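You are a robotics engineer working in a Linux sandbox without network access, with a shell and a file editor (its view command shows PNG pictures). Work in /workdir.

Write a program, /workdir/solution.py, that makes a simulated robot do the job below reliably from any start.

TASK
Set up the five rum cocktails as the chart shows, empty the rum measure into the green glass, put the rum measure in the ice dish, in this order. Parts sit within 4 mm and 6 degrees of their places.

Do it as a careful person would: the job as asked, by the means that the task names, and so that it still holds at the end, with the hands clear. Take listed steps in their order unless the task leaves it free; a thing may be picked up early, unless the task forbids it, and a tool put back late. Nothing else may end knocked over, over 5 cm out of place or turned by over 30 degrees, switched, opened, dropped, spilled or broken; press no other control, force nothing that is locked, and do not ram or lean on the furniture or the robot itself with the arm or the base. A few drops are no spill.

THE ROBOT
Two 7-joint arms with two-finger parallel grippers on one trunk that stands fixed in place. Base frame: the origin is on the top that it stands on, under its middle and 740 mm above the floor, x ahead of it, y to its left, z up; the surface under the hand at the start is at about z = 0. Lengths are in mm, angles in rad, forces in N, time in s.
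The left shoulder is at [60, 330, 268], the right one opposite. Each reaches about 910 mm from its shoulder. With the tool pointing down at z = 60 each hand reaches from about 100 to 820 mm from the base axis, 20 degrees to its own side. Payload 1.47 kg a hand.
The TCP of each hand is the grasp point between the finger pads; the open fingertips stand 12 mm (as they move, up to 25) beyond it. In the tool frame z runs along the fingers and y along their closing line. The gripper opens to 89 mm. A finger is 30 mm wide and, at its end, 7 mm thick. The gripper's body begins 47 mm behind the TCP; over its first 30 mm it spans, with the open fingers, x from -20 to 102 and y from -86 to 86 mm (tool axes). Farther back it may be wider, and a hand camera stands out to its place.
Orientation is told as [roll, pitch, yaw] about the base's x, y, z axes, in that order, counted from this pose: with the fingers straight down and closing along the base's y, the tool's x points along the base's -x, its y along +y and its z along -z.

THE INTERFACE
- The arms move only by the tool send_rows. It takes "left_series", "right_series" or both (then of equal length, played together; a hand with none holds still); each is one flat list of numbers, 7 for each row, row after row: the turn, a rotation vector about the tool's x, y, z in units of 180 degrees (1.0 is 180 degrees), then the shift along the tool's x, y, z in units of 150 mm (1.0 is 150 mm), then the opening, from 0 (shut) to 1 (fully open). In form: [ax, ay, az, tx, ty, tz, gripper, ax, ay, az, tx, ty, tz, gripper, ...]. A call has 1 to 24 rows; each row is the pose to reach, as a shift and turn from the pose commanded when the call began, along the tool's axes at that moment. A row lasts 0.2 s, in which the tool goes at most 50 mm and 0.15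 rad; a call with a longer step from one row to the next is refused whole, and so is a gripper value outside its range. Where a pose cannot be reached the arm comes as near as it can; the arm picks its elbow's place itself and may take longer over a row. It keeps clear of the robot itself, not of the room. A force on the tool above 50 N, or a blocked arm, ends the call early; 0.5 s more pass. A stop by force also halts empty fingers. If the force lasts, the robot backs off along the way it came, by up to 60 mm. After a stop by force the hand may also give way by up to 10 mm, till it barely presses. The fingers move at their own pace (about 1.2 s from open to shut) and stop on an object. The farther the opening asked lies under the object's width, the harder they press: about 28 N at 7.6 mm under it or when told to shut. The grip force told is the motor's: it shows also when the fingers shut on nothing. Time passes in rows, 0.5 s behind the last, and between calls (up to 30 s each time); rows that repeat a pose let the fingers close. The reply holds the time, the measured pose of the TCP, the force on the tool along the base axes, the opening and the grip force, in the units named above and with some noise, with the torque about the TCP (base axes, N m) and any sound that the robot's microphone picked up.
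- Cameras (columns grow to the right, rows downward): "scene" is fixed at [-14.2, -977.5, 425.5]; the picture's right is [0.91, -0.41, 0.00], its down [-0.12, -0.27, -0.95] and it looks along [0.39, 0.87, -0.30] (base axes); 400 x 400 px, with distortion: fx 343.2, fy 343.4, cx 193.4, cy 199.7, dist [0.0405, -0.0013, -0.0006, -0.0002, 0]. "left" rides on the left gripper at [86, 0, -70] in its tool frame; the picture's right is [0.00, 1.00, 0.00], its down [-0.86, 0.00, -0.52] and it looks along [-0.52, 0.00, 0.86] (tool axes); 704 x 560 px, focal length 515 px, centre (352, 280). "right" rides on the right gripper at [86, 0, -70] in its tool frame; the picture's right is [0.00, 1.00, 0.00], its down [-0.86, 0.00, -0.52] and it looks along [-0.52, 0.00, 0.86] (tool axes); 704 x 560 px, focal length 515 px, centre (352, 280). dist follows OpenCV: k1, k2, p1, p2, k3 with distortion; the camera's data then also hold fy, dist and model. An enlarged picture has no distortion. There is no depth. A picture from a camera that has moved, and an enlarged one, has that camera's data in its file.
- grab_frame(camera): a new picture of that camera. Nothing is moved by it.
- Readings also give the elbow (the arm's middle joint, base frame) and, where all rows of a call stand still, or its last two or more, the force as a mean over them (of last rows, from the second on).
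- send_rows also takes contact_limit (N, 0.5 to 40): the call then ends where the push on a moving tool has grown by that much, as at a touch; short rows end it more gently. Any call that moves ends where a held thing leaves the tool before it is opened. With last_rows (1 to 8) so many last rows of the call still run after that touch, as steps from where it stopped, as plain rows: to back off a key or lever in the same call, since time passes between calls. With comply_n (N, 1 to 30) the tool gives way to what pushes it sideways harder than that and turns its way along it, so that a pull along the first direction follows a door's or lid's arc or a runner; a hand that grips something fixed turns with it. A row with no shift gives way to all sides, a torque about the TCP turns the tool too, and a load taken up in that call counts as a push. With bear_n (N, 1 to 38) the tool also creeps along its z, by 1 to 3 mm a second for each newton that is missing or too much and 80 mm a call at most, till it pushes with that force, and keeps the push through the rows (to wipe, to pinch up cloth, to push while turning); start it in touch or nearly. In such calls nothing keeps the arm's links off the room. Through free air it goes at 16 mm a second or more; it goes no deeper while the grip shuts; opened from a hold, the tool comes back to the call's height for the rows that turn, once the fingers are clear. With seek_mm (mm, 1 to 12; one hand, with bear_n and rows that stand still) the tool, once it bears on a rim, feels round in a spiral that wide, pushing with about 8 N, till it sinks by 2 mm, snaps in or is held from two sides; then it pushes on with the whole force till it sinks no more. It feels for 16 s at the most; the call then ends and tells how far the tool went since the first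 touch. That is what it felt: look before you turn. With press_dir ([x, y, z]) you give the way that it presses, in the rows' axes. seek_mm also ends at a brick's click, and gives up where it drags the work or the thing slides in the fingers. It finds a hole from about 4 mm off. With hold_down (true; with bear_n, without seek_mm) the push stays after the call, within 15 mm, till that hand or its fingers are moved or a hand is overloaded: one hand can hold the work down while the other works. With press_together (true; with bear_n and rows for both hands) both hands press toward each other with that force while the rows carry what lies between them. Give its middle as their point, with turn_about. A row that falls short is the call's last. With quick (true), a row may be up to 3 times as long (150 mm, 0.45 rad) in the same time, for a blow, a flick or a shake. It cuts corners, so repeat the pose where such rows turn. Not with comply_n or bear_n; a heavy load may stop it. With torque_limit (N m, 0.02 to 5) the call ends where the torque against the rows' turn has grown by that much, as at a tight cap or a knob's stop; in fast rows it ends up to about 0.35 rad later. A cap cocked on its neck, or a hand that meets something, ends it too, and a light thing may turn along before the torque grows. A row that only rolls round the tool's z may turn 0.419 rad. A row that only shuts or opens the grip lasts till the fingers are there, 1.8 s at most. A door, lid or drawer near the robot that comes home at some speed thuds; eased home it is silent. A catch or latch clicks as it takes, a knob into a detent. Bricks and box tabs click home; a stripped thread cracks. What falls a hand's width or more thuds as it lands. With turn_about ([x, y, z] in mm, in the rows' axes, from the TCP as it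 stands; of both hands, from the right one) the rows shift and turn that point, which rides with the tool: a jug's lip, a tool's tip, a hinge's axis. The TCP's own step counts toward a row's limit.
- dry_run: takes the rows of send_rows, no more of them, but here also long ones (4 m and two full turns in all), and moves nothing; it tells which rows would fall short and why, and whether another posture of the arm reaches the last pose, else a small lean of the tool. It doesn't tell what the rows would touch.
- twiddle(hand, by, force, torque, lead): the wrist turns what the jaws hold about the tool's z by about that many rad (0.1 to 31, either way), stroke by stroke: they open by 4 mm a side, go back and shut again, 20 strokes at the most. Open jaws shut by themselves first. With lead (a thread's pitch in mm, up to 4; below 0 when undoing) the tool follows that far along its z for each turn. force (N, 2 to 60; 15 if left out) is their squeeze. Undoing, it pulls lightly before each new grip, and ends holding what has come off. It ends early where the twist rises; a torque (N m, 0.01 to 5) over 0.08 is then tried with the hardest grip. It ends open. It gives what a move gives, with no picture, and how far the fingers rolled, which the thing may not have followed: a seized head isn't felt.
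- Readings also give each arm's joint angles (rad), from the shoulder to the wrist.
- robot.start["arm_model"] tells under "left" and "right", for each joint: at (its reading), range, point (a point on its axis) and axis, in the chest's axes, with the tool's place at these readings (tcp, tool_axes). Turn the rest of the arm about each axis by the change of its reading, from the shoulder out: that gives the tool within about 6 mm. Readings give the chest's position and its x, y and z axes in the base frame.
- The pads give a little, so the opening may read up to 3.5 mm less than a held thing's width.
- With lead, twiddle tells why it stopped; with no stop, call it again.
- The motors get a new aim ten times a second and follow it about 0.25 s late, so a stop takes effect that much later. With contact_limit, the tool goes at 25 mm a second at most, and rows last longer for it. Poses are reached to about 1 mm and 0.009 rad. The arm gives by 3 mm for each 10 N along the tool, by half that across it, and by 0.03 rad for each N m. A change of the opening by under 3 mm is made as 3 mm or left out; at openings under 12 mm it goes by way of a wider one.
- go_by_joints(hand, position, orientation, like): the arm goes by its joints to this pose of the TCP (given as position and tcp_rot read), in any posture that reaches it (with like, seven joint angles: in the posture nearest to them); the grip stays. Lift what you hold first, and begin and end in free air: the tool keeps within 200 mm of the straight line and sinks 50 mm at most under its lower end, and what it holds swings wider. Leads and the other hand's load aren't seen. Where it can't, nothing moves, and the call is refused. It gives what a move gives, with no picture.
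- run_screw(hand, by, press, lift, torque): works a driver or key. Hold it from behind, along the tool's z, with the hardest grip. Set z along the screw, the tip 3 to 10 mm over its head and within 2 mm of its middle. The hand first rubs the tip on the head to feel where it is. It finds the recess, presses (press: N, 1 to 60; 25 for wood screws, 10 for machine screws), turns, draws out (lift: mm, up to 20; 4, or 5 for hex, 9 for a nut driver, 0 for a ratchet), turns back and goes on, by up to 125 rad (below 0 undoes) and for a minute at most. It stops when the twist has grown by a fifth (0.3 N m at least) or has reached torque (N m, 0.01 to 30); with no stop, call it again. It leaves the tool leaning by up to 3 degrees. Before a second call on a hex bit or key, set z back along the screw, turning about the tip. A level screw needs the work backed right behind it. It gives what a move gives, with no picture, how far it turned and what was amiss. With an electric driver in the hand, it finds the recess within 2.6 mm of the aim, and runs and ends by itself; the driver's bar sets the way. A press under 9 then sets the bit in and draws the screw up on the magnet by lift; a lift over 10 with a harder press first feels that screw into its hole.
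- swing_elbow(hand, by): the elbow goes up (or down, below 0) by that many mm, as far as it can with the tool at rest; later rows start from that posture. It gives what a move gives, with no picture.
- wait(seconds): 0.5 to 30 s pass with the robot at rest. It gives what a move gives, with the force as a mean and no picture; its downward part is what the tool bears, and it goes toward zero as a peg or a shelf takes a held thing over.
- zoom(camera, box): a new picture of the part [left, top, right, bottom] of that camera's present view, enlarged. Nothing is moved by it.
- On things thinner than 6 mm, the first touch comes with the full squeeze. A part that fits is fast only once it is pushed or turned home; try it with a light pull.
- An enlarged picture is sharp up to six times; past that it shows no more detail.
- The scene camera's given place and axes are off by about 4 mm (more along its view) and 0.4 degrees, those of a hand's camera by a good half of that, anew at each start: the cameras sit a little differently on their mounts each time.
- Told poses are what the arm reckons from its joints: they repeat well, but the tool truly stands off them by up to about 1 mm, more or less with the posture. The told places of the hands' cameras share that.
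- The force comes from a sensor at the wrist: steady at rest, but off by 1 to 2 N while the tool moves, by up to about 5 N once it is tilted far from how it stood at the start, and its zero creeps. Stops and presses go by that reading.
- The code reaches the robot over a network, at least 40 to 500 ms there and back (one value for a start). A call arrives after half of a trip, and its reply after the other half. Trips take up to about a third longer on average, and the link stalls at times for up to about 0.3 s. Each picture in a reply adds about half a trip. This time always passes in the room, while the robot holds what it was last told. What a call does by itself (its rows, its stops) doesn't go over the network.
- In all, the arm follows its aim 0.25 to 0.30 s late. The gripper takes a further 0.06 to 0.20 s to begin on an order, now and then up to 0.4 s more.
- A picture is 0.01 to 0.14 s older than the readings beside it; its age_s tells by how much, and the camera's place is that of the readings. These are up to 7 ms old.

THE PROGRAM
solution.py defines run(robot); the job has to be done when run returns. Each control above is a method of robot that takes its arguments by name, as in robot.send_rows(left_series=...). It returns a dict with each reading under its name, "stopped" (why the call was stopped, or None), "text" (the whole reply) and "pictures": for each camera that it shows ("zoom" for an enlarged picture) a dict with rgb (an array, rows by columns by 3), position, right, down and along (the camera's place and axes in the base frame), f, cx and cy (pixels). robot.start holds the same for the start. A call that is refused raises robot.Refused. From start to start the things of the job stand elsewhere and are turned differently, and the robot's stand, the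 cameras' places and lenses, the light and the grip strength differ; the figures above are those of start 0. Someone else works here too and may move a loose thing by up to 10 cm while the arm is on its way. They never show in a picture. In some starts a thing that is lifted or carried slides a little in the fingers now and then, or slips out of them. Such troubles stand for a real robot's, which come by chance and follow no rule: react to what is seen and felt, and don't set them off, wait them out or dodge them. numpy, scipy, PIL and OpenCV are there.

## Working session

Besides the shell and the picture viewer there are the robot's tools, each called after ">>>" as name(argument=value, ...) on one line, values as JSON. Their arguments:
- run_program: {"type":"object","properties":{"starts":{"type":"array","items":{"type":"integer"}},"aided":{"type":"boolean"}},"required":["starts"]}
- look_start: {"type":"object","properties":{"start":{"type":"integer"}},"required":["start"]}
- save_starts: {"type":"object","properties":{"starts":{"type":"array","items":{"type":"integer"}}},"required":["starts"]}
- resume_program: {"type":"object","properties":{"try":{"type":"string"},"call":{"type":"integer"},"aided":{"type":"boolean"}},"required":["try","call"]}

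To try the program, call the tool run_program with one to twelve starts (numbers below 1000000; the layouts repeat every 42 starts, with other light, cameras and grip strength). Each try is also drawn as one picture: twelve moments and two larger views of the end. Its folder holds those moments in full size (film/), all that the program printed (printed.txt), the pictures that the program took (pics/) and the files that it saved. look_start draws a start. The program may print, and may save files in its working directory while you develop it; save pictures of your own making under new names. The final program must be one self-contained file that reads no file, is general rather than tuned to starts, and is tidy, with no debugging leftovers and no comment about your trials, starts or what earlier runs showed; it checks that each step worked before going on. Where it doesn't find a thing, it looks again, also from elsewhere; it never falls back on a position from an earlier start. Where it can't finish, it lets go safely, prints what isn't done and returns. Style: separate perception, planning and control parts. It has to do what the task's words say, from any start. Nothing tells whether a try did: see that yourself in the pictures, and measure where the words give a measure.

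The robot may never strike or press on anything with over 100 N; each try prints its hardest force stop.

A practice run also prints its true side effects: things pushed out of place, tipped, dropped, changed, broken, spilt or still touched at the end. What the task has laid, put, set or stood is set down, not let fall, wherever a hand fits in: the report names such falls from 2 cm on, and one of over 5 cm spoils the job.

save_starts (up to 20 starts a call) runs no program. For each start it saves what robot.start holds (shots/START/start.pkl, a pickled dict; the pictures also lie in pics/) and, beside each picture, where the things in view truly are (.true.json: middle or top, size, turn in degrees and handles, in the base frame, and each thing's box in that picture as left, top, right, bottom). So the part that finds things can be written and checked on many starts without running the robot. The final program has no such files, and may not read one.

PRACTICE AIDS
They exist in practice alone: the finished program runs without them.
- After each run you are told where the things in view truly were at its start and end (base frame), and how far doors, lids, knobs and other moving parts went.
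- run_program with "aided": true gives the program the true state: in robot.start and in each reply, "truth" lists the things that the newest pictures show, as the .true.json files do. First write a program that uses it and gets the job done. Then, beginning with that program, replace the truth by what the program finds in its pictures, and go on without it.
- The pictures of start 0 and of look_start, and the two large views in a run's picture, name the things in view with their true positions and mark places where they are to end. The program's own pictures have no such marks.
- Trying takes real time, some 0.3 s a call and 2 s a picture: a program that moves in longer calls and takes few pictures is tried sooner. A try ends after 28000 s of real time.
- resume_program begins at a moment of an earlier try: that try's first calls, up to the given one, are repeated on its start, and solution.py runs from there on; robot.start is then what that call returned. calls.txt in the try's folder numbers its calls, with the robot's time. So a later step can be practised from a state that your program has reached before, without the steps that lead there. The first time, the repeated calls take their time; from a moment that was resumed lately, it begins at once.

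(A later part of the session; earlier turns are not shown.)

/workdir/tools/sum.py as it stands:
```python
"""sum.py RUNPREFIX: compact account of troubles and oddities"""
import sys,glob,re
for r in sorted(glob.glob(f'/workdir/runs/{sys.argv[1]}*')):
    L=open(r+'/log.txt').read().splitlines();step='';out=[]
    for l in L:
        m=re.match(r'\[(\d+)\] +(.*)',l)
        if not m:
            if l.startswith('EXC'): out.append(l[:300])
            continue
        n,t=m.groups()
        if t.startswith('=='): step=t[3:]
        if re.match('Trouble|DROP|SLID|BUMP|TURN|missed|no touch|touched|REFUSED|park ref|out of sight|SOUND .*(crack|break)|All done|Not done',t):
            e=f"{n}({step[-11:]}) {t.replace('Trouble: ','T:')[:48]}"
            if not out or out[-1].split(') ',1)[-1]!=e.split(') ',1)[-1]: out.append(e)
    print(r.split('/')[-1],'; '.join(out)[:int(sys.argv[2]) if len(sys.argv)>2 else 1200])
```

>>> run_program(starts=[3,12,29,36,37,38,39,40,41,18,19,20], aided=true)

```text
start 3: the program ran to its end; ended at 810 s after 499 calls; force stops 0; side effects: none; picture: runs/038_start3/film.png
truly, at the start (base frame, mm): tasting board middle [216.0, 35.0, 11.0], turned -75.0 degrees; green glass middle [401.0, -151.0, 41.0], turned -71.0 degrees; ice block middle [325.0, 400.0, 20.0], turned 26.0 degrees; lime wheel middle [289.0, -316.0, 27.0], turned -85.0 degrees; blue glass middle [462.0, 299.0, 41.0], turned -180.0 degrees; ice block middle [374.0, 434.0, 20.0], turned 33.0 degrees; lime wheel middle [221.0, -321.0, 27.0], turned -85.0 degrees; orange glass middle [468.0, 10.0, 41.0], turned 158.0 degrees; ice block middle [291.0, 449.0, 20.0], turned 40.0 degrees; orange wheel middle [357.0, -310.0, 33.0], turned -85.0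 degrees; yellow glass middle [484.0, -246.0, 41.0], turned -119.0 degrees; pineapple wedge middle [255.0, -319.0, 27.0], turned -85.0 degrees; red glass middle [417.0, 168.0, 41.0], turned -77.0 degrees; lemon wheel middle [323.0, -313.0, 30.0], turned -85.0 degrees; rum measure middle [501.0, 411.0, 28.0], turned 79.0 degrees; dish top [332.0, 441.0, 4.0], turned 35.0 degrees
truly, at the end (base frame, mm): tasting board middle [216.0, 35.0, 11.0], turned -75.0 degrees; green glass middle [181.0, 216.0, 54.0], turned -116.0 degrees; lime wheel middle [200.0, 197.0, 92.0], turned 134.0 degrees; blue glass middle [205.0, 127.0, 54.0], turned 121.0 degrees; ice block middle [205.0, 125.0, 43.0], turned -51.0 degrees; lime wheel middle [224.0, 107.0, 92.0], turned -46.0 degrees; orange glass middle [228.0, 38.0, 54.0], turned 139.0 degrees; ice block middle [228.0, 37.0, 43.0], turned -30.0 degrees; orange wheel middle [247.0, 19.0, 92.0], turned 134.0 degrees; yellow glass middle [251.0, -51.0, 54.0], turned -105.0 degrees; pineapple wedge middle [270.0, -70.0, 93.0], turned -46.0 degrees; red glass middle [275.0, -139.0, 54.0], turned -90.0 degrees; lemon wheel middle [295.0, -158.0, 92.0], turned -46.0 degrees; rum measure middle [333.0, 442.0, 32.0], turned 29.0 degrees; dish top [332.0, 441.0, 4.0], turned 35.0 degrees
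[499] All done.

start 12: the program ran to its end; ended at 909 s after 542 calls; force stops 0; side effects: fl fruit broken; picture: runs/038_start12/film.png
truly, at the start (base frame, mm): tasting board middle [273.0, -80.0, 11.0], turned -88.0 degrees; green glass middle [407.0, -181.0, 41.0], turned 66.0 degrees; ice block middle [303.0, 382.0, 20.0], turned -151.0 degrees; lime wheel middle [232.0, -456.0, 27.0], turned -64.0 degrees; blue glass middle [418.0, 160.0, 41.0], turned 163.0 degrees; ice block middle [256.0, 345.0, 20.0], turned -144.0 degrees; orange glass middle [437.0, -82.0, 41.0], turned -1.0 degrees; ice block middle [340.0, 335.0, 20.0], turned -137.0 degrees; orange wheel middle [293.0, -427.0, 33.0], turned -64.0 degrees; yellow glass middle [412.0, -440.0, 41.0], turned 5.0 degrees; red glass middle [430.0, 14.0, 41.0], turned 63.0 degrees; lemon wheel middle [263.0, -442.0, 30.0], turned -64.0 degrees; rum measure middle [467.0, 250.0, 28.0], turned 33.0 degrees; dish top [298.0, 340.0, 4.0], turned -142.0 degrees; leaflet middle [643.0, -291.0, 133.0], turned -84.0 degrees; recipe chart middle [659.0, 216.0, 133.0], turned -89.0 degrees
truly, at the end (base frame, mm): tasting board middle [273.0, -80.0, 11.0], turned -88.0 degrees; green glass middle [279.0, 104.0, 54.0], turned 96.0 degrees; ice block middle [281.0, 14.0, 43.0], turned 117.0 degrees; lime wheel middle [293.0, 81.0, 92.0], turned 122.0 degrees; blue glass middle [282.0, 13.0, 54.0], turned 162.0 degrees; ice block middle [286.0, -79.0, 43.0], turned 51.0 degrees; lime wheel middle [295.0, -10.0, 92.0], turned 122.0 degrees; orange glass middle [286.0, -79.0, 54.0], turned 14.0 degrees; ice block middle [279.0, 103.0, 43.0], turned 92.0 degrees; orange wheel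 middle [300.0, -102.0, 92.0], turned 122.0 degrees; yellow glass middle [286.0, -171.0, 54.0], turned 49.0 degrees; pineapple wedge middle [299.0, -194.0, 91.0], turned -60.0 degrees; red glass middle [290.0, -263.0, 54.0], turned 33.0 degrees; lemon wheel middle [305.0, -286.0, 92.0], turned -58.0 degrees; rum measure middle [299.0, 340.0, 32.0], turned 167.0 degrees; dish top [298.0, 340.0, 4.0], turned -142.0 degrees
[255] Trouble: the ice is not where it was.
[500] Trouble: the measure is not in the middle of the dish.
[542] All done.

start 29: the program ran to its end; ended at 881 s after 494 calls; force stops 0; side effects: none; picture: runs/038_start29/film.png
truly, at the start (base frame, mm): tasting board middle [325.0, 235.0, 11.0], turned -86.0 degrees; ice block middle [371.0, 613.0, 20.0], turned -179.0 degrees; lime wheel middle [348.0, -68.0, 27.0], turned -87.0 degrees; blue glass middle [456.0, 409.0, 41.0], turned 84.0 degrees; ice block middle [312.0, 603.0, 20.0], turned -172.0 degrees; lime wheel middle [280.0, -72.0, 27.0], turned -87.0 degrees; orange glass middle [479.0, 221.0, 41.0], turned 24.0 degrees; ice block middle [381.0, 554.0, 20.0], turned -165.0 degrees; orange wheel middle [416.0, -65.0, 33.0], turned -87.0 degrees; pineapple wedge middle [314.0, -70.0, 27.0], turned -87.0 degrees; red glass middle [484.0, 322.0, 41.0], turned 162.0 degrees; lemon wheel middle [382.0, -67.0, 30.0], turned -87.0 degrees; rum measure middle [129.0, 579.0, 28.0], turned -148.0 degrees; dish top [347.0, 579.0, 4.0], turned -170.0 degrees; ice dish middle [347.0, 579.0, 7.0], turned -170.0 degrees; garnish rack middle [348.0, -68.0, 9.0], turned -87.0 degrees
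truly, at the end (base frame, mm): tasting board middle [325.0, 235.0, 11.0], turned -86.0 degrees; green glass middle [324.0, 420.0, 54.0], turned -60.0 degrees; yellow glass middle [343.0, 144.0, 54.0], turned -24.0 degrees; pineapple wedge middle [358.0, 122.0, 93.0], turned -56.0 degrees; red glass middle [350.0, 51.0, 54.0], turned -108.0 degrees; lemon wheel middle [365.0, 29.0, 92.0], turned -56.0 degrees; rum measure middle [347.0, 579.0, 32.0], turned 3.0 degrees; dish top [347.0, 579.0, 4.0], turned -170.0 degrees; ice dish middle [347.0, 579.0, 7.0], turned -170.0 degrees
[128] Trouble: the yellow glass is not where it was.
[494] All done.

start 36: the program ran to its end; ended at 756 s after 487 calls; force stops 0; side effects: none; picture: runs/038_start36/film.png
truly, at the start (base frame, mm): tasting board middle [204.0, -41.0, 11.0], turned -78.0 degrees; green glass middle [377.0, -115.0, 41.0], turned -88.0 degrees; ice block middle [252.0, 431.0, 20.0], turned 174.0 degrees; lime wheel middle [253.0, -418.0, 27.0], turned -115.0 degrees; blue glass middle [429.0, 238.0, 41.0], turned -75.0 degrees; ice block middle [192.0, 428.0, 20.0], turned -179.0 degrees; lime wheel middle [192.0, -390.0, 27.0], turned -115.0 degrees; orange glass middle [407.0, -36.0, 41.0], turned -94.0 degrees; ice block middle [255.0, 371.0, 20.0], turned -172.0 degrees; orange wheel middle [315.0, -447.0, 33.0], turned -115.0 degrees; yellow glass middle [387.0, -210.0, 41.0], turned -104.0 degrees; pineapple wedge middle [222.0, -404.0, 27.0], turned -115.0 degrees; red glass middle [364.0, 98.0, 41.0], turned 168.0 degrees; lemon wheel middle [284.0, -433.0, 30.0], turned -115.0 degrees; rum measure middle [239.0, 268.0, 28.0], turned 161.0 degrees; dish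 top [224.0, 399.0, 4.0], turned -177.0 degrees
truly, at the end (base frame, mm): tasting board middle [204.0, -41.0, 11.0], turned -78.0 degrees; green glass middle [178.0, 141.0, 54.0], turned -43.0 degrees; ice block middle [195.0, 51.0, 43.0], turned 127.0 degrees; lime wheel middle [196.0, 121.0, 92.0], turned 132.0 degrees; blue glass middle [197.0, 52.0, 54.0], turned -60.0 degrees; ice block middle [216.0, -37.0, 43.0], turned 150.0 degrees; lime wheel middle [215.0, 31.0, 92.0], turned -48.0 degrees; orange glass middle [216.0, -38.0, 54.0], turned -79.0 degrees; orange wheel middle [234.0, -58.0, 92.0], turned -49.0 degrees; yellow glass middle [234.0, -130.0, 54.0], turned -119.0 degrees; pineapple wedge middle [252.0, -150.0, 93.0], turned 132.0 degrees; red glass middle [252.0, -219.0, 54.0], turned 123.0 degrees; lemon wheel middle [270.0, -240.0, 92.0], turned 131.0 degrees; rum measure middle [225.0, 400.0, 32.0], turned 131.0 degrees; dish top [224.0, 399.0, 4.0], turned -177.0 degrees; garnish rack middle [253.0, -418.0, 9.0], turned -115.0 degrees
[487] All done.

start 37: the program ran to its end; ended at 737 s after 489 calls; force stops 0; side effects: none; picture: runs/038_start37/film.png
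truly, at the start (base frame, mm): tasting board middle [257.0, 37.0, 11.0], turned -90.0 degrees; green glass middle [444.0, -60.0, 41.0], turned 2.0 degrees; ice block middle [377.0, 559.0, 20.0], turned -108.0 degrees; blue glass middle [322.0, 347.0, 41.0], turned -67.0 degrees; ice block middle [367.0, 500.0, 20.0], turned -101.0 degrees; orange glass middle [380.0, 87.0, 41.0], turned -17.0 degrees; ice block middle [436.0, 550.0, 20.0], turned -94.0 degrees; orange wheel middle [322.0, -307.0, 33.0], turned -99.0 degrees; yellow glass middle [404.0, -179.0, 41.0], turned -83.0 degrees; red glass middle [484.0, 100.0, 41.0], turned 87.0 degrees; lemon wheel middle [288.0, -301.0, 30.0], turned -99.0 degrees; rum measure middle [438.0, 256.0, 28.0], turned 107.0 degrees; garnish rack middle [255.0, -296.0, 9.0], turned -99.0 degrees; leaflet middle [639.0, -288.0, 133.0], turned -97.0 degrees; recipe chart middle [641.0, 298.0, 133.0], turned -91.0 degrees
truly, at the end (base frame, mm): tasting board middle [257.0, 37.0, 11.0], turned -90.0 degrees; green glass middle [269.0, 222.0, 54.0], turned 47.0 degrees; lime wheel middle [282.0, 198.0, 92.0], turned -60.0 degrees; blue glass middle [269.0, 128.0, 54.0], turned -112.0 degrees; lime wheel middle [283.0, 106.0, 92.0], turned -60.0 degrees; orange glass middle [269.0, 36.0, 54.0], turned -56.0 degrees; orange wheel middle [283.0, 13.0, 92.0], turned -60.0 degrees; yellow glass middle [268.0, -55.0, 54.0], turned -83.0 degrees; pineapple wedge middle [282.0, -79.0, 93.0], turned -60.0 degrees; red glass middle [268.0, -147.0, 54.0], turned 163.0 degrees; lemon wheel middle [282.0, -171.0, 92.0], turned -60.0 degrees; rum measure middle [402.0, 526.0, 32.0], turned 152.0 degrees; dish top [402.0, 525.0, 4.0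], turned -99.0 degrees
[489] All done.

start 38: the program ran to its end; ended at 935 s after 514 calls; force stops 0; side effects: none; picture: runs/038_start38/film.png
truly, at the start (base frame, mm): tasting board middle [230.0, 131.0, 11.0], turned -92.0 degrees; green glass middle [391.0, -6.0, 41.0], turned 40.0 degrees; ice block middle [201.0, 593.0, 20.0], turned -111.0 degrees; lime wheel middle [241.0, -264.0, 27.0], turned -86.0 degrees; blue glass middle [376.0, 370.0, 41.0], turned -52.0 degrees; ice block middle [189.0, 534.0, 20.0], turned -104.0 degrees; lime wheel middle [173.0, -269.0, 27.0], turned -86.0 degrees; orange glass middle [414.0, 110.0, 41.0], turned 32.0 degrees; ice block middle [260.0, 580.0, 20.0], turned -97.0 degrees; orange wheel middle [309.0, -259.0, 33.0], turned -86.0 degrees; yellow glass middle [397.0, -169.0, 41.0], turned -61.0 degrees; pineapple wedge middle [207.0, -267.0, 27.0], turned -86.0 degrees; red glass middle [410.0, 258.0, 41.0], turned 91.0 degrees; lemon wheel middle [275.0, -261.0, 30.0], turned -86.0 degrees; rum measure middle [439.0, 484.0, 28.0], turned 20.0 degrees; dish top [224.0, 557.0, 4.0], turned -102.0 degrees
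truly, at the end (base frame, mm): tasting board middle [230.0, 131.0, 11.0], turned -92.0 degrees; green glass middle [249.0, 314.0, 54.0], turned 40.0 degrees; lime wheel middle [262.0, 290.0, 92.0], turned 118.0 degrees; blue glass middle [246.0, 223.0, 54.0], turned -82.0 degrees; lime wheel middle [259.0, 198.0, 92.0], turned 119.0 degrees; orange glass middle [242.0, 131.0, 54.0], turned 62.0 degrees; orange wheel middle [255.0, 107.0, 92.0], turned -62.0 degrees; yellow glass middle [239.0, 39.0, 54.0], turned -31.0 degrees; pineapple wedge middle [252.0, 15.0, 93.0], turned -62.0 degrees; red glass middle [235.0, -54.0, 54.0], turned 90.0 degrees; lemon wheel middle [248.0, -78.0, 92.0], turned -62.0 degrees; rum measure middle [225.0, 557.0, 32.0], turned 50.0 degrees; dish top [224.0, 557.0, 4.0], turned -102.0 degrees; ice dish middle [224.0, 557.0, 7.0], turned -102.0 degrees
[514] All done.

start 39: the program ran to its end; ended at 872 s after 495 calls; force stops 0; side effects: none; picture: runs/038_start39/film.png
truly, at the start (base frame, mm): tasting board middle [272.0, 43.0, 11.0], turned -88.0 degrees; green glass middle [522.0, 2.0, 41.0], turned -54.0 degrees; ice block middle [336.0, 418.0, 20.0], turned 151.0 degrees; lime wheel middle [297.0, -358.0, 27.0], turned -72.0 degrees; blue glass middle [407.0, 263.0, 41.0], turned -169.0 degrees; ice block middle [279.0, 438.0, 20.0], turned 158.0 degrees; lime wheel middle [232.0, -378.0, 27.0], turned -72.0 degrees; orange glass middle [391.0, 55.0, 41.0], turned -5.0 degrees; ice block middle [315.0, 361.0, 20.0], turned 165.0 degrees; orange wheel middle [361.0, -337.0, 33.0], turned -72.0 degrees; yellow glass middle [440.0, -112.0, 41.0], turned 66.0 degrees; pineapple wedge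 middle [264.0, -368.0, 27.0], turned -72.0 degrees; red glass middle [401.0, 151.0, 41.0], turned -3.0 degrees; lemon wheel middle [329.0, -347.0, 30.0], turned -72.0 degrees; rum measure middle [426.0, 366.0, 28.0], turned 12.0 degrees; dish top [297.0, 400.0, 4.0], turned 160.0 degrees
truly, at the end (base frame, mm): tasting board middle [272.0, 43.0, 11.0], turned -88.0 degrees; green glass middle [278.0, 228.0, 54.0], turned -109.0 degrees; lime wheel middle [293.0, 205.0, 92.0], turned 122.0 degrees; blue glass middle [280.0, 136.0, 54.0], turned -166.0 degrees; lime wheel middle [294.0, 113.0, 92.0], turned 122.0 degrees; orange glass middle [285.0, 44.0, 54.0], turned 11.0 degrees; orange wheel middle [299.0, 22.0, 92.0], turned 122.0 degrees; yellow glass middle [287.0, -49.0, 54.0], turned 81.0 degrees; pineapple wedge middle [301.0, -71.0, 93.0], turned 122.0 degrees; red glass middle [291.0, -141.0, 54.0], turned -18.0 degrees; lemon wheel middle [305.0, -164.0, 92.0], turned 122.0 degrees; rum measure middle [297.0, 400.0, 32.0], turned 27.0 degrees; dish top [297.0, 400.0, 4.0], turned 160.0 degrees
[495] All done.

start 40: the program ran to its end; ended at 914 s after 473 calls; force stops 0; side effects: none; picture: runs/038_start40/film.png
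truly, at the start (base frame, mm): tasting board middle [276.0, -86.0, 11.0], turned -91.0 degrees; green glass middle [411.0, -62.0, 41.0], turned -5.0 degrees; ice block middle [426.0, 265.0, 20.0], turned -6.0 degrees; lime wheel middle [306.0, -454.0, 27.0], turned -83.0 degrees; blue glass middle [403.0, 107.0, 41.0], turned 42.0 degrees; ice block middle [486.0, 268.0, 20.0], turned 1.0 degrees; lime wheel middle [239.0, -462.0, 27.0], turned -83.0 degrees; orange glass middle [409.0, -182.0, 41.0], turned 82.0 degrees; ice block middle [422.0, 325.0, 20.0], turned 8.0 degrees; orange wheel middle [374.0, -446.0, 33.0], turned -83.0 degrees; yellow glass middle [400.0, -331.0, 41.0], turned -79.0 degrees; pineapple wedge middle [273.0, -458.0, 27.0], turned -83.0 degrees; red glass middle [319.0, 230.0, 41.0], turned -161.0 degrees; lemon wheel middle [340.0, -450.0, 30.0], turned -83.0 degrees; rum measure middle [352.0, 415.0, 28.0], turned -162.0 degrees; dish top [454.0, 296.0, 4.0], turned 3.0 degrees
truly, at the end (base frame, mm): tasting board middle [276.0, -86.0, 11.0], turned -91.0 degrees; green glass middle [291.0, 98.0, 54.0], turned 11.0 degrees; lime wheel middle [304.0, 75.0, 92.0], turned 119.0 degrees; blue glass middle [289.0, 6.0, 54.0], turned 57.0 degrees; ice block middle [289.0, -87.0, 43.0], turned 139.0 degrees; lime wheel middle [303.0, -17.0, 92.0], turned 119.0 degrees; orange glass middle [288.0, -87.0, 54.0], turned 82.0 degrees; ice block middle [289.0, 5.0, 43.0], turned -66.0 degrees; orange wheel middle [301.0, -110.0, 92.0], turned 119.0 degrees; yellow glass middle [287.0, -178.0, 54.0], turned -49.0 degrees; pineapple wedge middle [301.0, -201.0, 93.0], turned -61.0 degrees; red glass middle [285.0, -270.0, 54.0], turned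 139.0 degrees; lemon wheel middle [298.0, -294.0, 92.0], turned -61.0 degrees; rum measure middle [454.0, 296.0, 32.0], turned 77.0 degrees; dish top [454.0, 296.0, 4.0], turned 3.0 degrees; garnish rack middle [306.0, -454.0, 9.0], turned -83.0 degrees
[472] All done.

start 41: the program ran to its end; ended at 813 s after 511 calls; force stops 0; side effects: none; picture: runs/038_start41/film.png
truly, at the start (base frame, mm): tasting board middle [202.0, -21.0, 11.0], turned 98.0 degrees; green glass middle [350.0, -180.0, 41.0], turned -6.0 degrees; ice block middle [244.0, 357.0, 20.0], turned -33.0 degrees; lime wheel middle [403.0, -415.0, 27.0], turned -76.0 degrees; blue glass middle [447.0, 152.0, 41.0], turned 100.0 degrees; ice block middle [299.0, 332.0, 20.0], turned -26.0 degrees; lime wheel middle [337.0, -432.0, 27.0], turned -76.0 degrees; orange glass middle [393.0, -82.0, 41.0], turned 95.0 degrees; ice block middle [269.0, 412.0, 20.0], turned -19.0 degrees; orange wheel middle [469.0, -398.0, 33.0], turned -76.0 degrees; yellow glass middle [462.0, -247.0, 41.0], turned -117.0 degrees; pineapple wedge middle [370.0, -424.0, 27.0], turned -76.0 degrees; red glass middle [400.0, 2.0, 41.0], turned -86.0 degrees; lemon wheel middle [436.0, -407.0, 30.0], turned -76.0 degrees; rum measure middle [365.0, 197.0, 28.0], turned 116.0 degrees; dish top [284.0, 372.0, 4.0], turned -24.0 degrees
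truly, at the end (base frame, mm): tasting board middle [202.0, -21.0, 11.0], turned 98.0 degrees; green glass middle [216.0, -204.0, 54.0], turned -20.0 degrees; ice block middle [189.0, -22.0, 43.0], turned -30.0 degrees; lime wheel middle [199.0, -182.0, 92.0], turned 128.0 degrees; blue glass middle [203.0, -112.0, 54.0], turned 83.0 degrees; ice block middle [215.0, -204.0, 43.0], turned -80.0 degrees; lime wheel middle [187.0, -91.0, 92.0], turned 128.0 degrees; orange glass middle [189.0, -21.0, 54.0], turned 68.0 degrees; ice block middle [204.0, -113.0, 43.0], turned -57.0 degrees; orange wheel middle [173.0, 0.0, 92.0], turned 128.0 degrees; yellow glass middle [177.0, 68.0, 54.0], turned -102.0 degrees; pineapple wedge middle [160.0, 90.0, 93.0], turned 128.0 degrees; red glass middle [164.0, 160.0, 54.0], turned -56.0 degrees; lemon wheel middle [148.0, 182.0, 92.0], turned -51.0 degrees; rum measure middle [285.0, 373.0, 32.0], turned 116.0 degrees; dish top [284.0, 372.0, 4.0], turned -24.0 degrees
[511] All done.

start 18: the program did not end by itself; ended at 57 s after 29 calls; force stops 0; side effects: none; picture: runs/038_start18/film.png
truly, at the start (base frame, mm): tasting board middle [224.0, 116.0, 11.0], turned 82.0 degrees; green glass middle [391.0, -12.0, 41.0], turned -29.0 degrees; ice block middle [191.0, 472.0, 20.0], turned 106.0 degrees; lime wheel middle [433.0, -247.0, 27.0], turned -99.0 degrees; blue glass middle [445.0, 404.0, 41.0], turned -154.0 degrees; ice block middle [166.0, 527.0, 20.0], turned 113.0 degrees; lime wheel middle [366.0, -236.0, 27.0], turned -99.0 degrees; orange glass middle [371.0, 241.0, 41.0], turned 0.0 degrees; ice block middle [137.0, 447.0, 20.0], turned 120.0 degrees; orange wheel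 middle [500.0, -258.0, 33.0], turned -99.0 degrees; yellow glass middle [491.0, -58.0, 41.0], turned 91.0 degrees; pineapple wedge middle [399.0, -241.0, 27.0], turned -99.0 degrees; red glass middle [468.0, 217.0, 41.0], turned 163.0 degrees; lemon wheel middle [467.0, -252.0, 30.0], turned -99.0 degrees; rum measure middle [483.0, 301.0, 28.0], turned 43.0 degrees; dish top [151.0, 487.0, 4.0], turned 115.0 degrees
truly, at the end (base frame, mm): tasting board middle [224.0, 116.0, 11.0], turned 82.0 degrees; green glass middle [391.0, -12.0, 41.0], turned -29.0 degrees; ice block middle [191.0, 472.0, 20.0], turned 106.0 degrees; lime wheel middle [433.0, -247.0, 27.0], turned -99.0 degrees; blue glass middle [445.0, 404.0, 41.0], turned -154.0 degrees; ice block middle [166.0, 527.0, 20.0], turned 113.0 degrees; lime wheel middle [366.0, -236.0, 27.0], turned -99.0 degrees; orange glass middle [371.0, 241.0, 41.0], turned 0.0 degrees; ice block middle [137.0, 447.0, 20.0], turned 120.0 degrees; orange wheel middle [500.0, -258.0, 33.0], turned -99.0 degrees; yellow glass middle [491.0, -58.0, 41.0], turned 91.0 degrees; pineapple wedge middle [399.0, -241.0, 27.0], turned -99.0 degrees; red glass middle [468.0, 217.0, 41.0], turned 163.0 degrees; lemon wheel middle [467.0, -252.0, 30.0], turned -99.0 degrees; rum measure middle [483.0, 301.0, 28.0], turned 43.0 degrees; dish top [151.0, 487.0, 4.0], turned 115.0 degrees

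start 19: the program ran to its end; ended at 918 s after 570 calls; force stops 0; side effects: fl fruit broken; picture: runs/038_start19/film.png
truly, at the start (base frame, mm): tasting board middle [327.0, -90.0, 11.0], turned -91.0 degrees; green glass middle [503.0, -419.0, 41.0], turned 90.0 degrees; lime wheel middle [363.0, -420.0, 27.0], turned -76.0 degrees; blue glass middle [398.0, 209.0, 41.0], turned 68.0 degrees; lime wheel middle [297.0, -437.0, 27.0], turned -76.0 degrees; orange wheel middle [429.0, -403.0, 33.0], turned -76.0 degrees; yellow glass middle [457.0, -160.0, 41.0], turned -140.0 degrees; pineapple wedge middle [330.0, -428.0, 27.0], turned -76.0 degrees; red glass middle [282.0, 241.0, 41.0], turned 3.0 degrees; lemon wheel middle [396.0, -411.0, 30.0], turned -76.0 degrees; rum measure middle [493.0, 169.0, 28.0], turned -4.0 degrees; recipe chart middle [643.0, 127.0, 133.0], turned -91.0 degrees
truly, at the end (base frame, mm): tasting board middle [327.0, -89.0, 11.0], turned -91.0 degrees; green glass middle [340.0, 94.0, 54.0], turned -75.0 degrees; lime wheel middle [353.0, 71.0, 92.0], turned 120.0 degrees; blue glass middle [340.0, 2.0, 54.0], turned 57.0 degrees; ice block middle [341.0, 2.0, 43.0], turned 27.0 degrees; lime wheel middle [354.0, -21.0, 92.0], turned 119.0 degrees; orange glass middle [337.0, -88.0, 54.0], turned 56.0 degrees; ice block middle [338.0, -89.0, 43.0], turned 48.0 degrees; orange wheel middle [350.0, -112.0, 86.0], turned 118.0 degrees; yellow glass middle [339.0, -183.0, 54.0], turned -155.0 degrees; pineapple wedge middle [352.0, -206.0, 93.0], turned -61.0 degrees; red glass middle [338.0, -275.0, 54.0], turned -37.0 degrees; lemon wheel middle [351.0, -298.0, 92.0], turned -61.0 degrees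; rum measure middle [355.0, 414.0, 32.0], turned 116.0 degrees; dish top [355.0, 414.0, 4.0], turned 113.0 degrees
[485] Trouble: the right arm fell short.
[486] Trouble: the right arm fell short.
[523] STOP stopped in row 8 (right hand): the arm was blocked (forearm on something outside); the commanded pose is now the measured one
[570] All done.

start 20: the program ran to its end; ended at 772 s after 475 calls; force stops 0; side effects: none; picture: runs/038_start20/film.png
truly, at the start (base frame, mm): tasting board middle [273.0, -101.0, 11.0], turned -101.0 degrees; green glass middle [476.0, -210.0, 41.0], turned -52.0 degrees; lime wheel middle [447.0, -406.0, 27.0], turned -90.0 degrees; blue glass middle [472.0, 137.0, 41.0], turned 74.0 degrees; ice block middle [184.0, 378.0, 20.0], turned -124.0 degrees; lime wheel middle [379.0, -406.0, 27.0], turned -90.0 degrees; orange glass middle [456.0, -80.0, 41.0], turned 105.0 degrees; ice block middle [266.0, 397.0, 20.0], turned -117.0 degrees; orange wheel middle [515.0, -407.0, 33.0], turned -90.0 degrees; yellow glass middle [471.0, -308.0, 41.0], turned -52.0 degrees; pineapple wedge middle [413.0, -406.0, 27.0], turned -90.0 degrees; red glass middle [472.0, 17.0, 41.0], turned 57.0 degrees; lemon wheel middle [481.0, -406.0, 30.0], turned -90.0 degrees; rum measure middle [202.0, 236.0, 28.0], turned 95.0 degrees; dish top [225.0, 388.0, 4.0], turned -122.0 degrees; recipe chart middle [661.0, 171.0, 133.0], turned -91.0 degrees
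truly, at the end (base frame, mm): tasting board middle [273.0, -101.0, 11.0], turned -101.0 degrees; green glass middle [320.0, 78.0, 54.0], turned -8.0 degrees; ice block middle [304.0, -12.0, 43.0], turned 103.0 degrees; lime wheel middle [329.0, 52.0, 92.0], turned 108.0 degrees; blue glass middle [303.0, -12.0, 54.0], turned 88.0 degrees; ice block middle [286.0, -103.0, 43.0], turned 129.0 degrees; lime wheel middle [311.0, -37.0, 92.0], turned 108.0 degrees; orange glass middle [285.0, -103.0, 54.0], turned 90.0 degrees; orange wheel middle [293.0, -129.0, 92.0], turned 108.0 degrees; yellow glass middle [266.0, -193.0, 54.0], turned -21.0 degrees; pineapple wedge middle [274.0, -218.0, 93.0], turned 108.0 degrees; red glass middle [249.0, -283.0, 54.0], turned 42.0 degrees; lemon wheel middle [257.0, -309.0, 92.0], turned -72.0 degrees; rum measure middle [226.0, 388.0, 32.0], turned 65.0 degrees; dish top [225.0, 388.0, 4.0], turned -122.0 degrees
[475] All done.
```

```bash
cd /workdir && python3 tools/sum.py 038 700; python3 tools/judge.py runs/038*
```

```text
038_start12 255(_ice orange) T:the ice is not where it was.; 276(_ice orange) out of sight ice; 422(nish yellow) missed [0. 0. 0.] [-0.35 -0.45 23.91]; 490(add_rum) out of sight dish; 500(add_rum) T:the measure is not in the middle of the dish.; 525(add_rum) out of sight dish; 542(stand_clear) All done.
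038_start12    0/1.0/43   0/1.4/43  -1/0.0/43  0/0.7  0/1.6  0/0.7  0/0.5  0/0.5
Traceback (most recent call last):
  File "/workdir/tools/sum.py", line 4, in <module>
    L=open(r+'/log.txt').read().splitlines();step='';out=[]
      ~~~~^^^^^^^^^^^^^^
FileNotFoundError: [Errno 2] No such file or directory: '/workdir/runs/038_start18/log.txt'
Traceback (most recent call last):
  File "/workdir/tools/judge.py", line 5, in <module>
    d=pickle.load(open(run+'/log.pkl','rb'));T={};parts={}
                  ~~~~^^^^^^^^^^^^^^^^^^^^^
FileNotFoundError: [Errno 2] No such file or directory: 'runs/038_start18/log.pkl'
```

```bash
cd /workdir && wc -l src/*.py && cat runs/038_start18/printed.txt | tail -30; ls runs/038_start18 runs/038_start18/pics; tail -8 runs/038_start18/calls.txt
```

```text
   274 src/1_facts.py
   184 src/2a_core.py
   530 src/2b_find.py
   402 src/3_planning.py
   320 src/4_control.py
   369 src/5_job.py
    96 src/9_dev.py
  2175 total
runs/038_start18:
calls.txt
film
film.png
pics
printed.txt
solution.py

runs/038_start18/pics:
000_left.json
000_left.png
000_right.json
000_right.png
000_scene.json
000_scene.png
005_left.json
005_left.png
009_left.json
009_left.png
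013_left.json
013_left.png
018_left.json
018_left.png
025_right.json
025_right.png
028_right.json
028_right.png
032_right.json
032_right.png
038_right.json
038_right.png
22 43.8 s grab_frame
23 44.8 s dry_run
24 47.5 s send_rows
25 48.1 s grab_frame
26 51.4 s go_by_joints
27 52.0 s dry_run
28 56.4 s send_rows
29 56.9 s grab_frame
```

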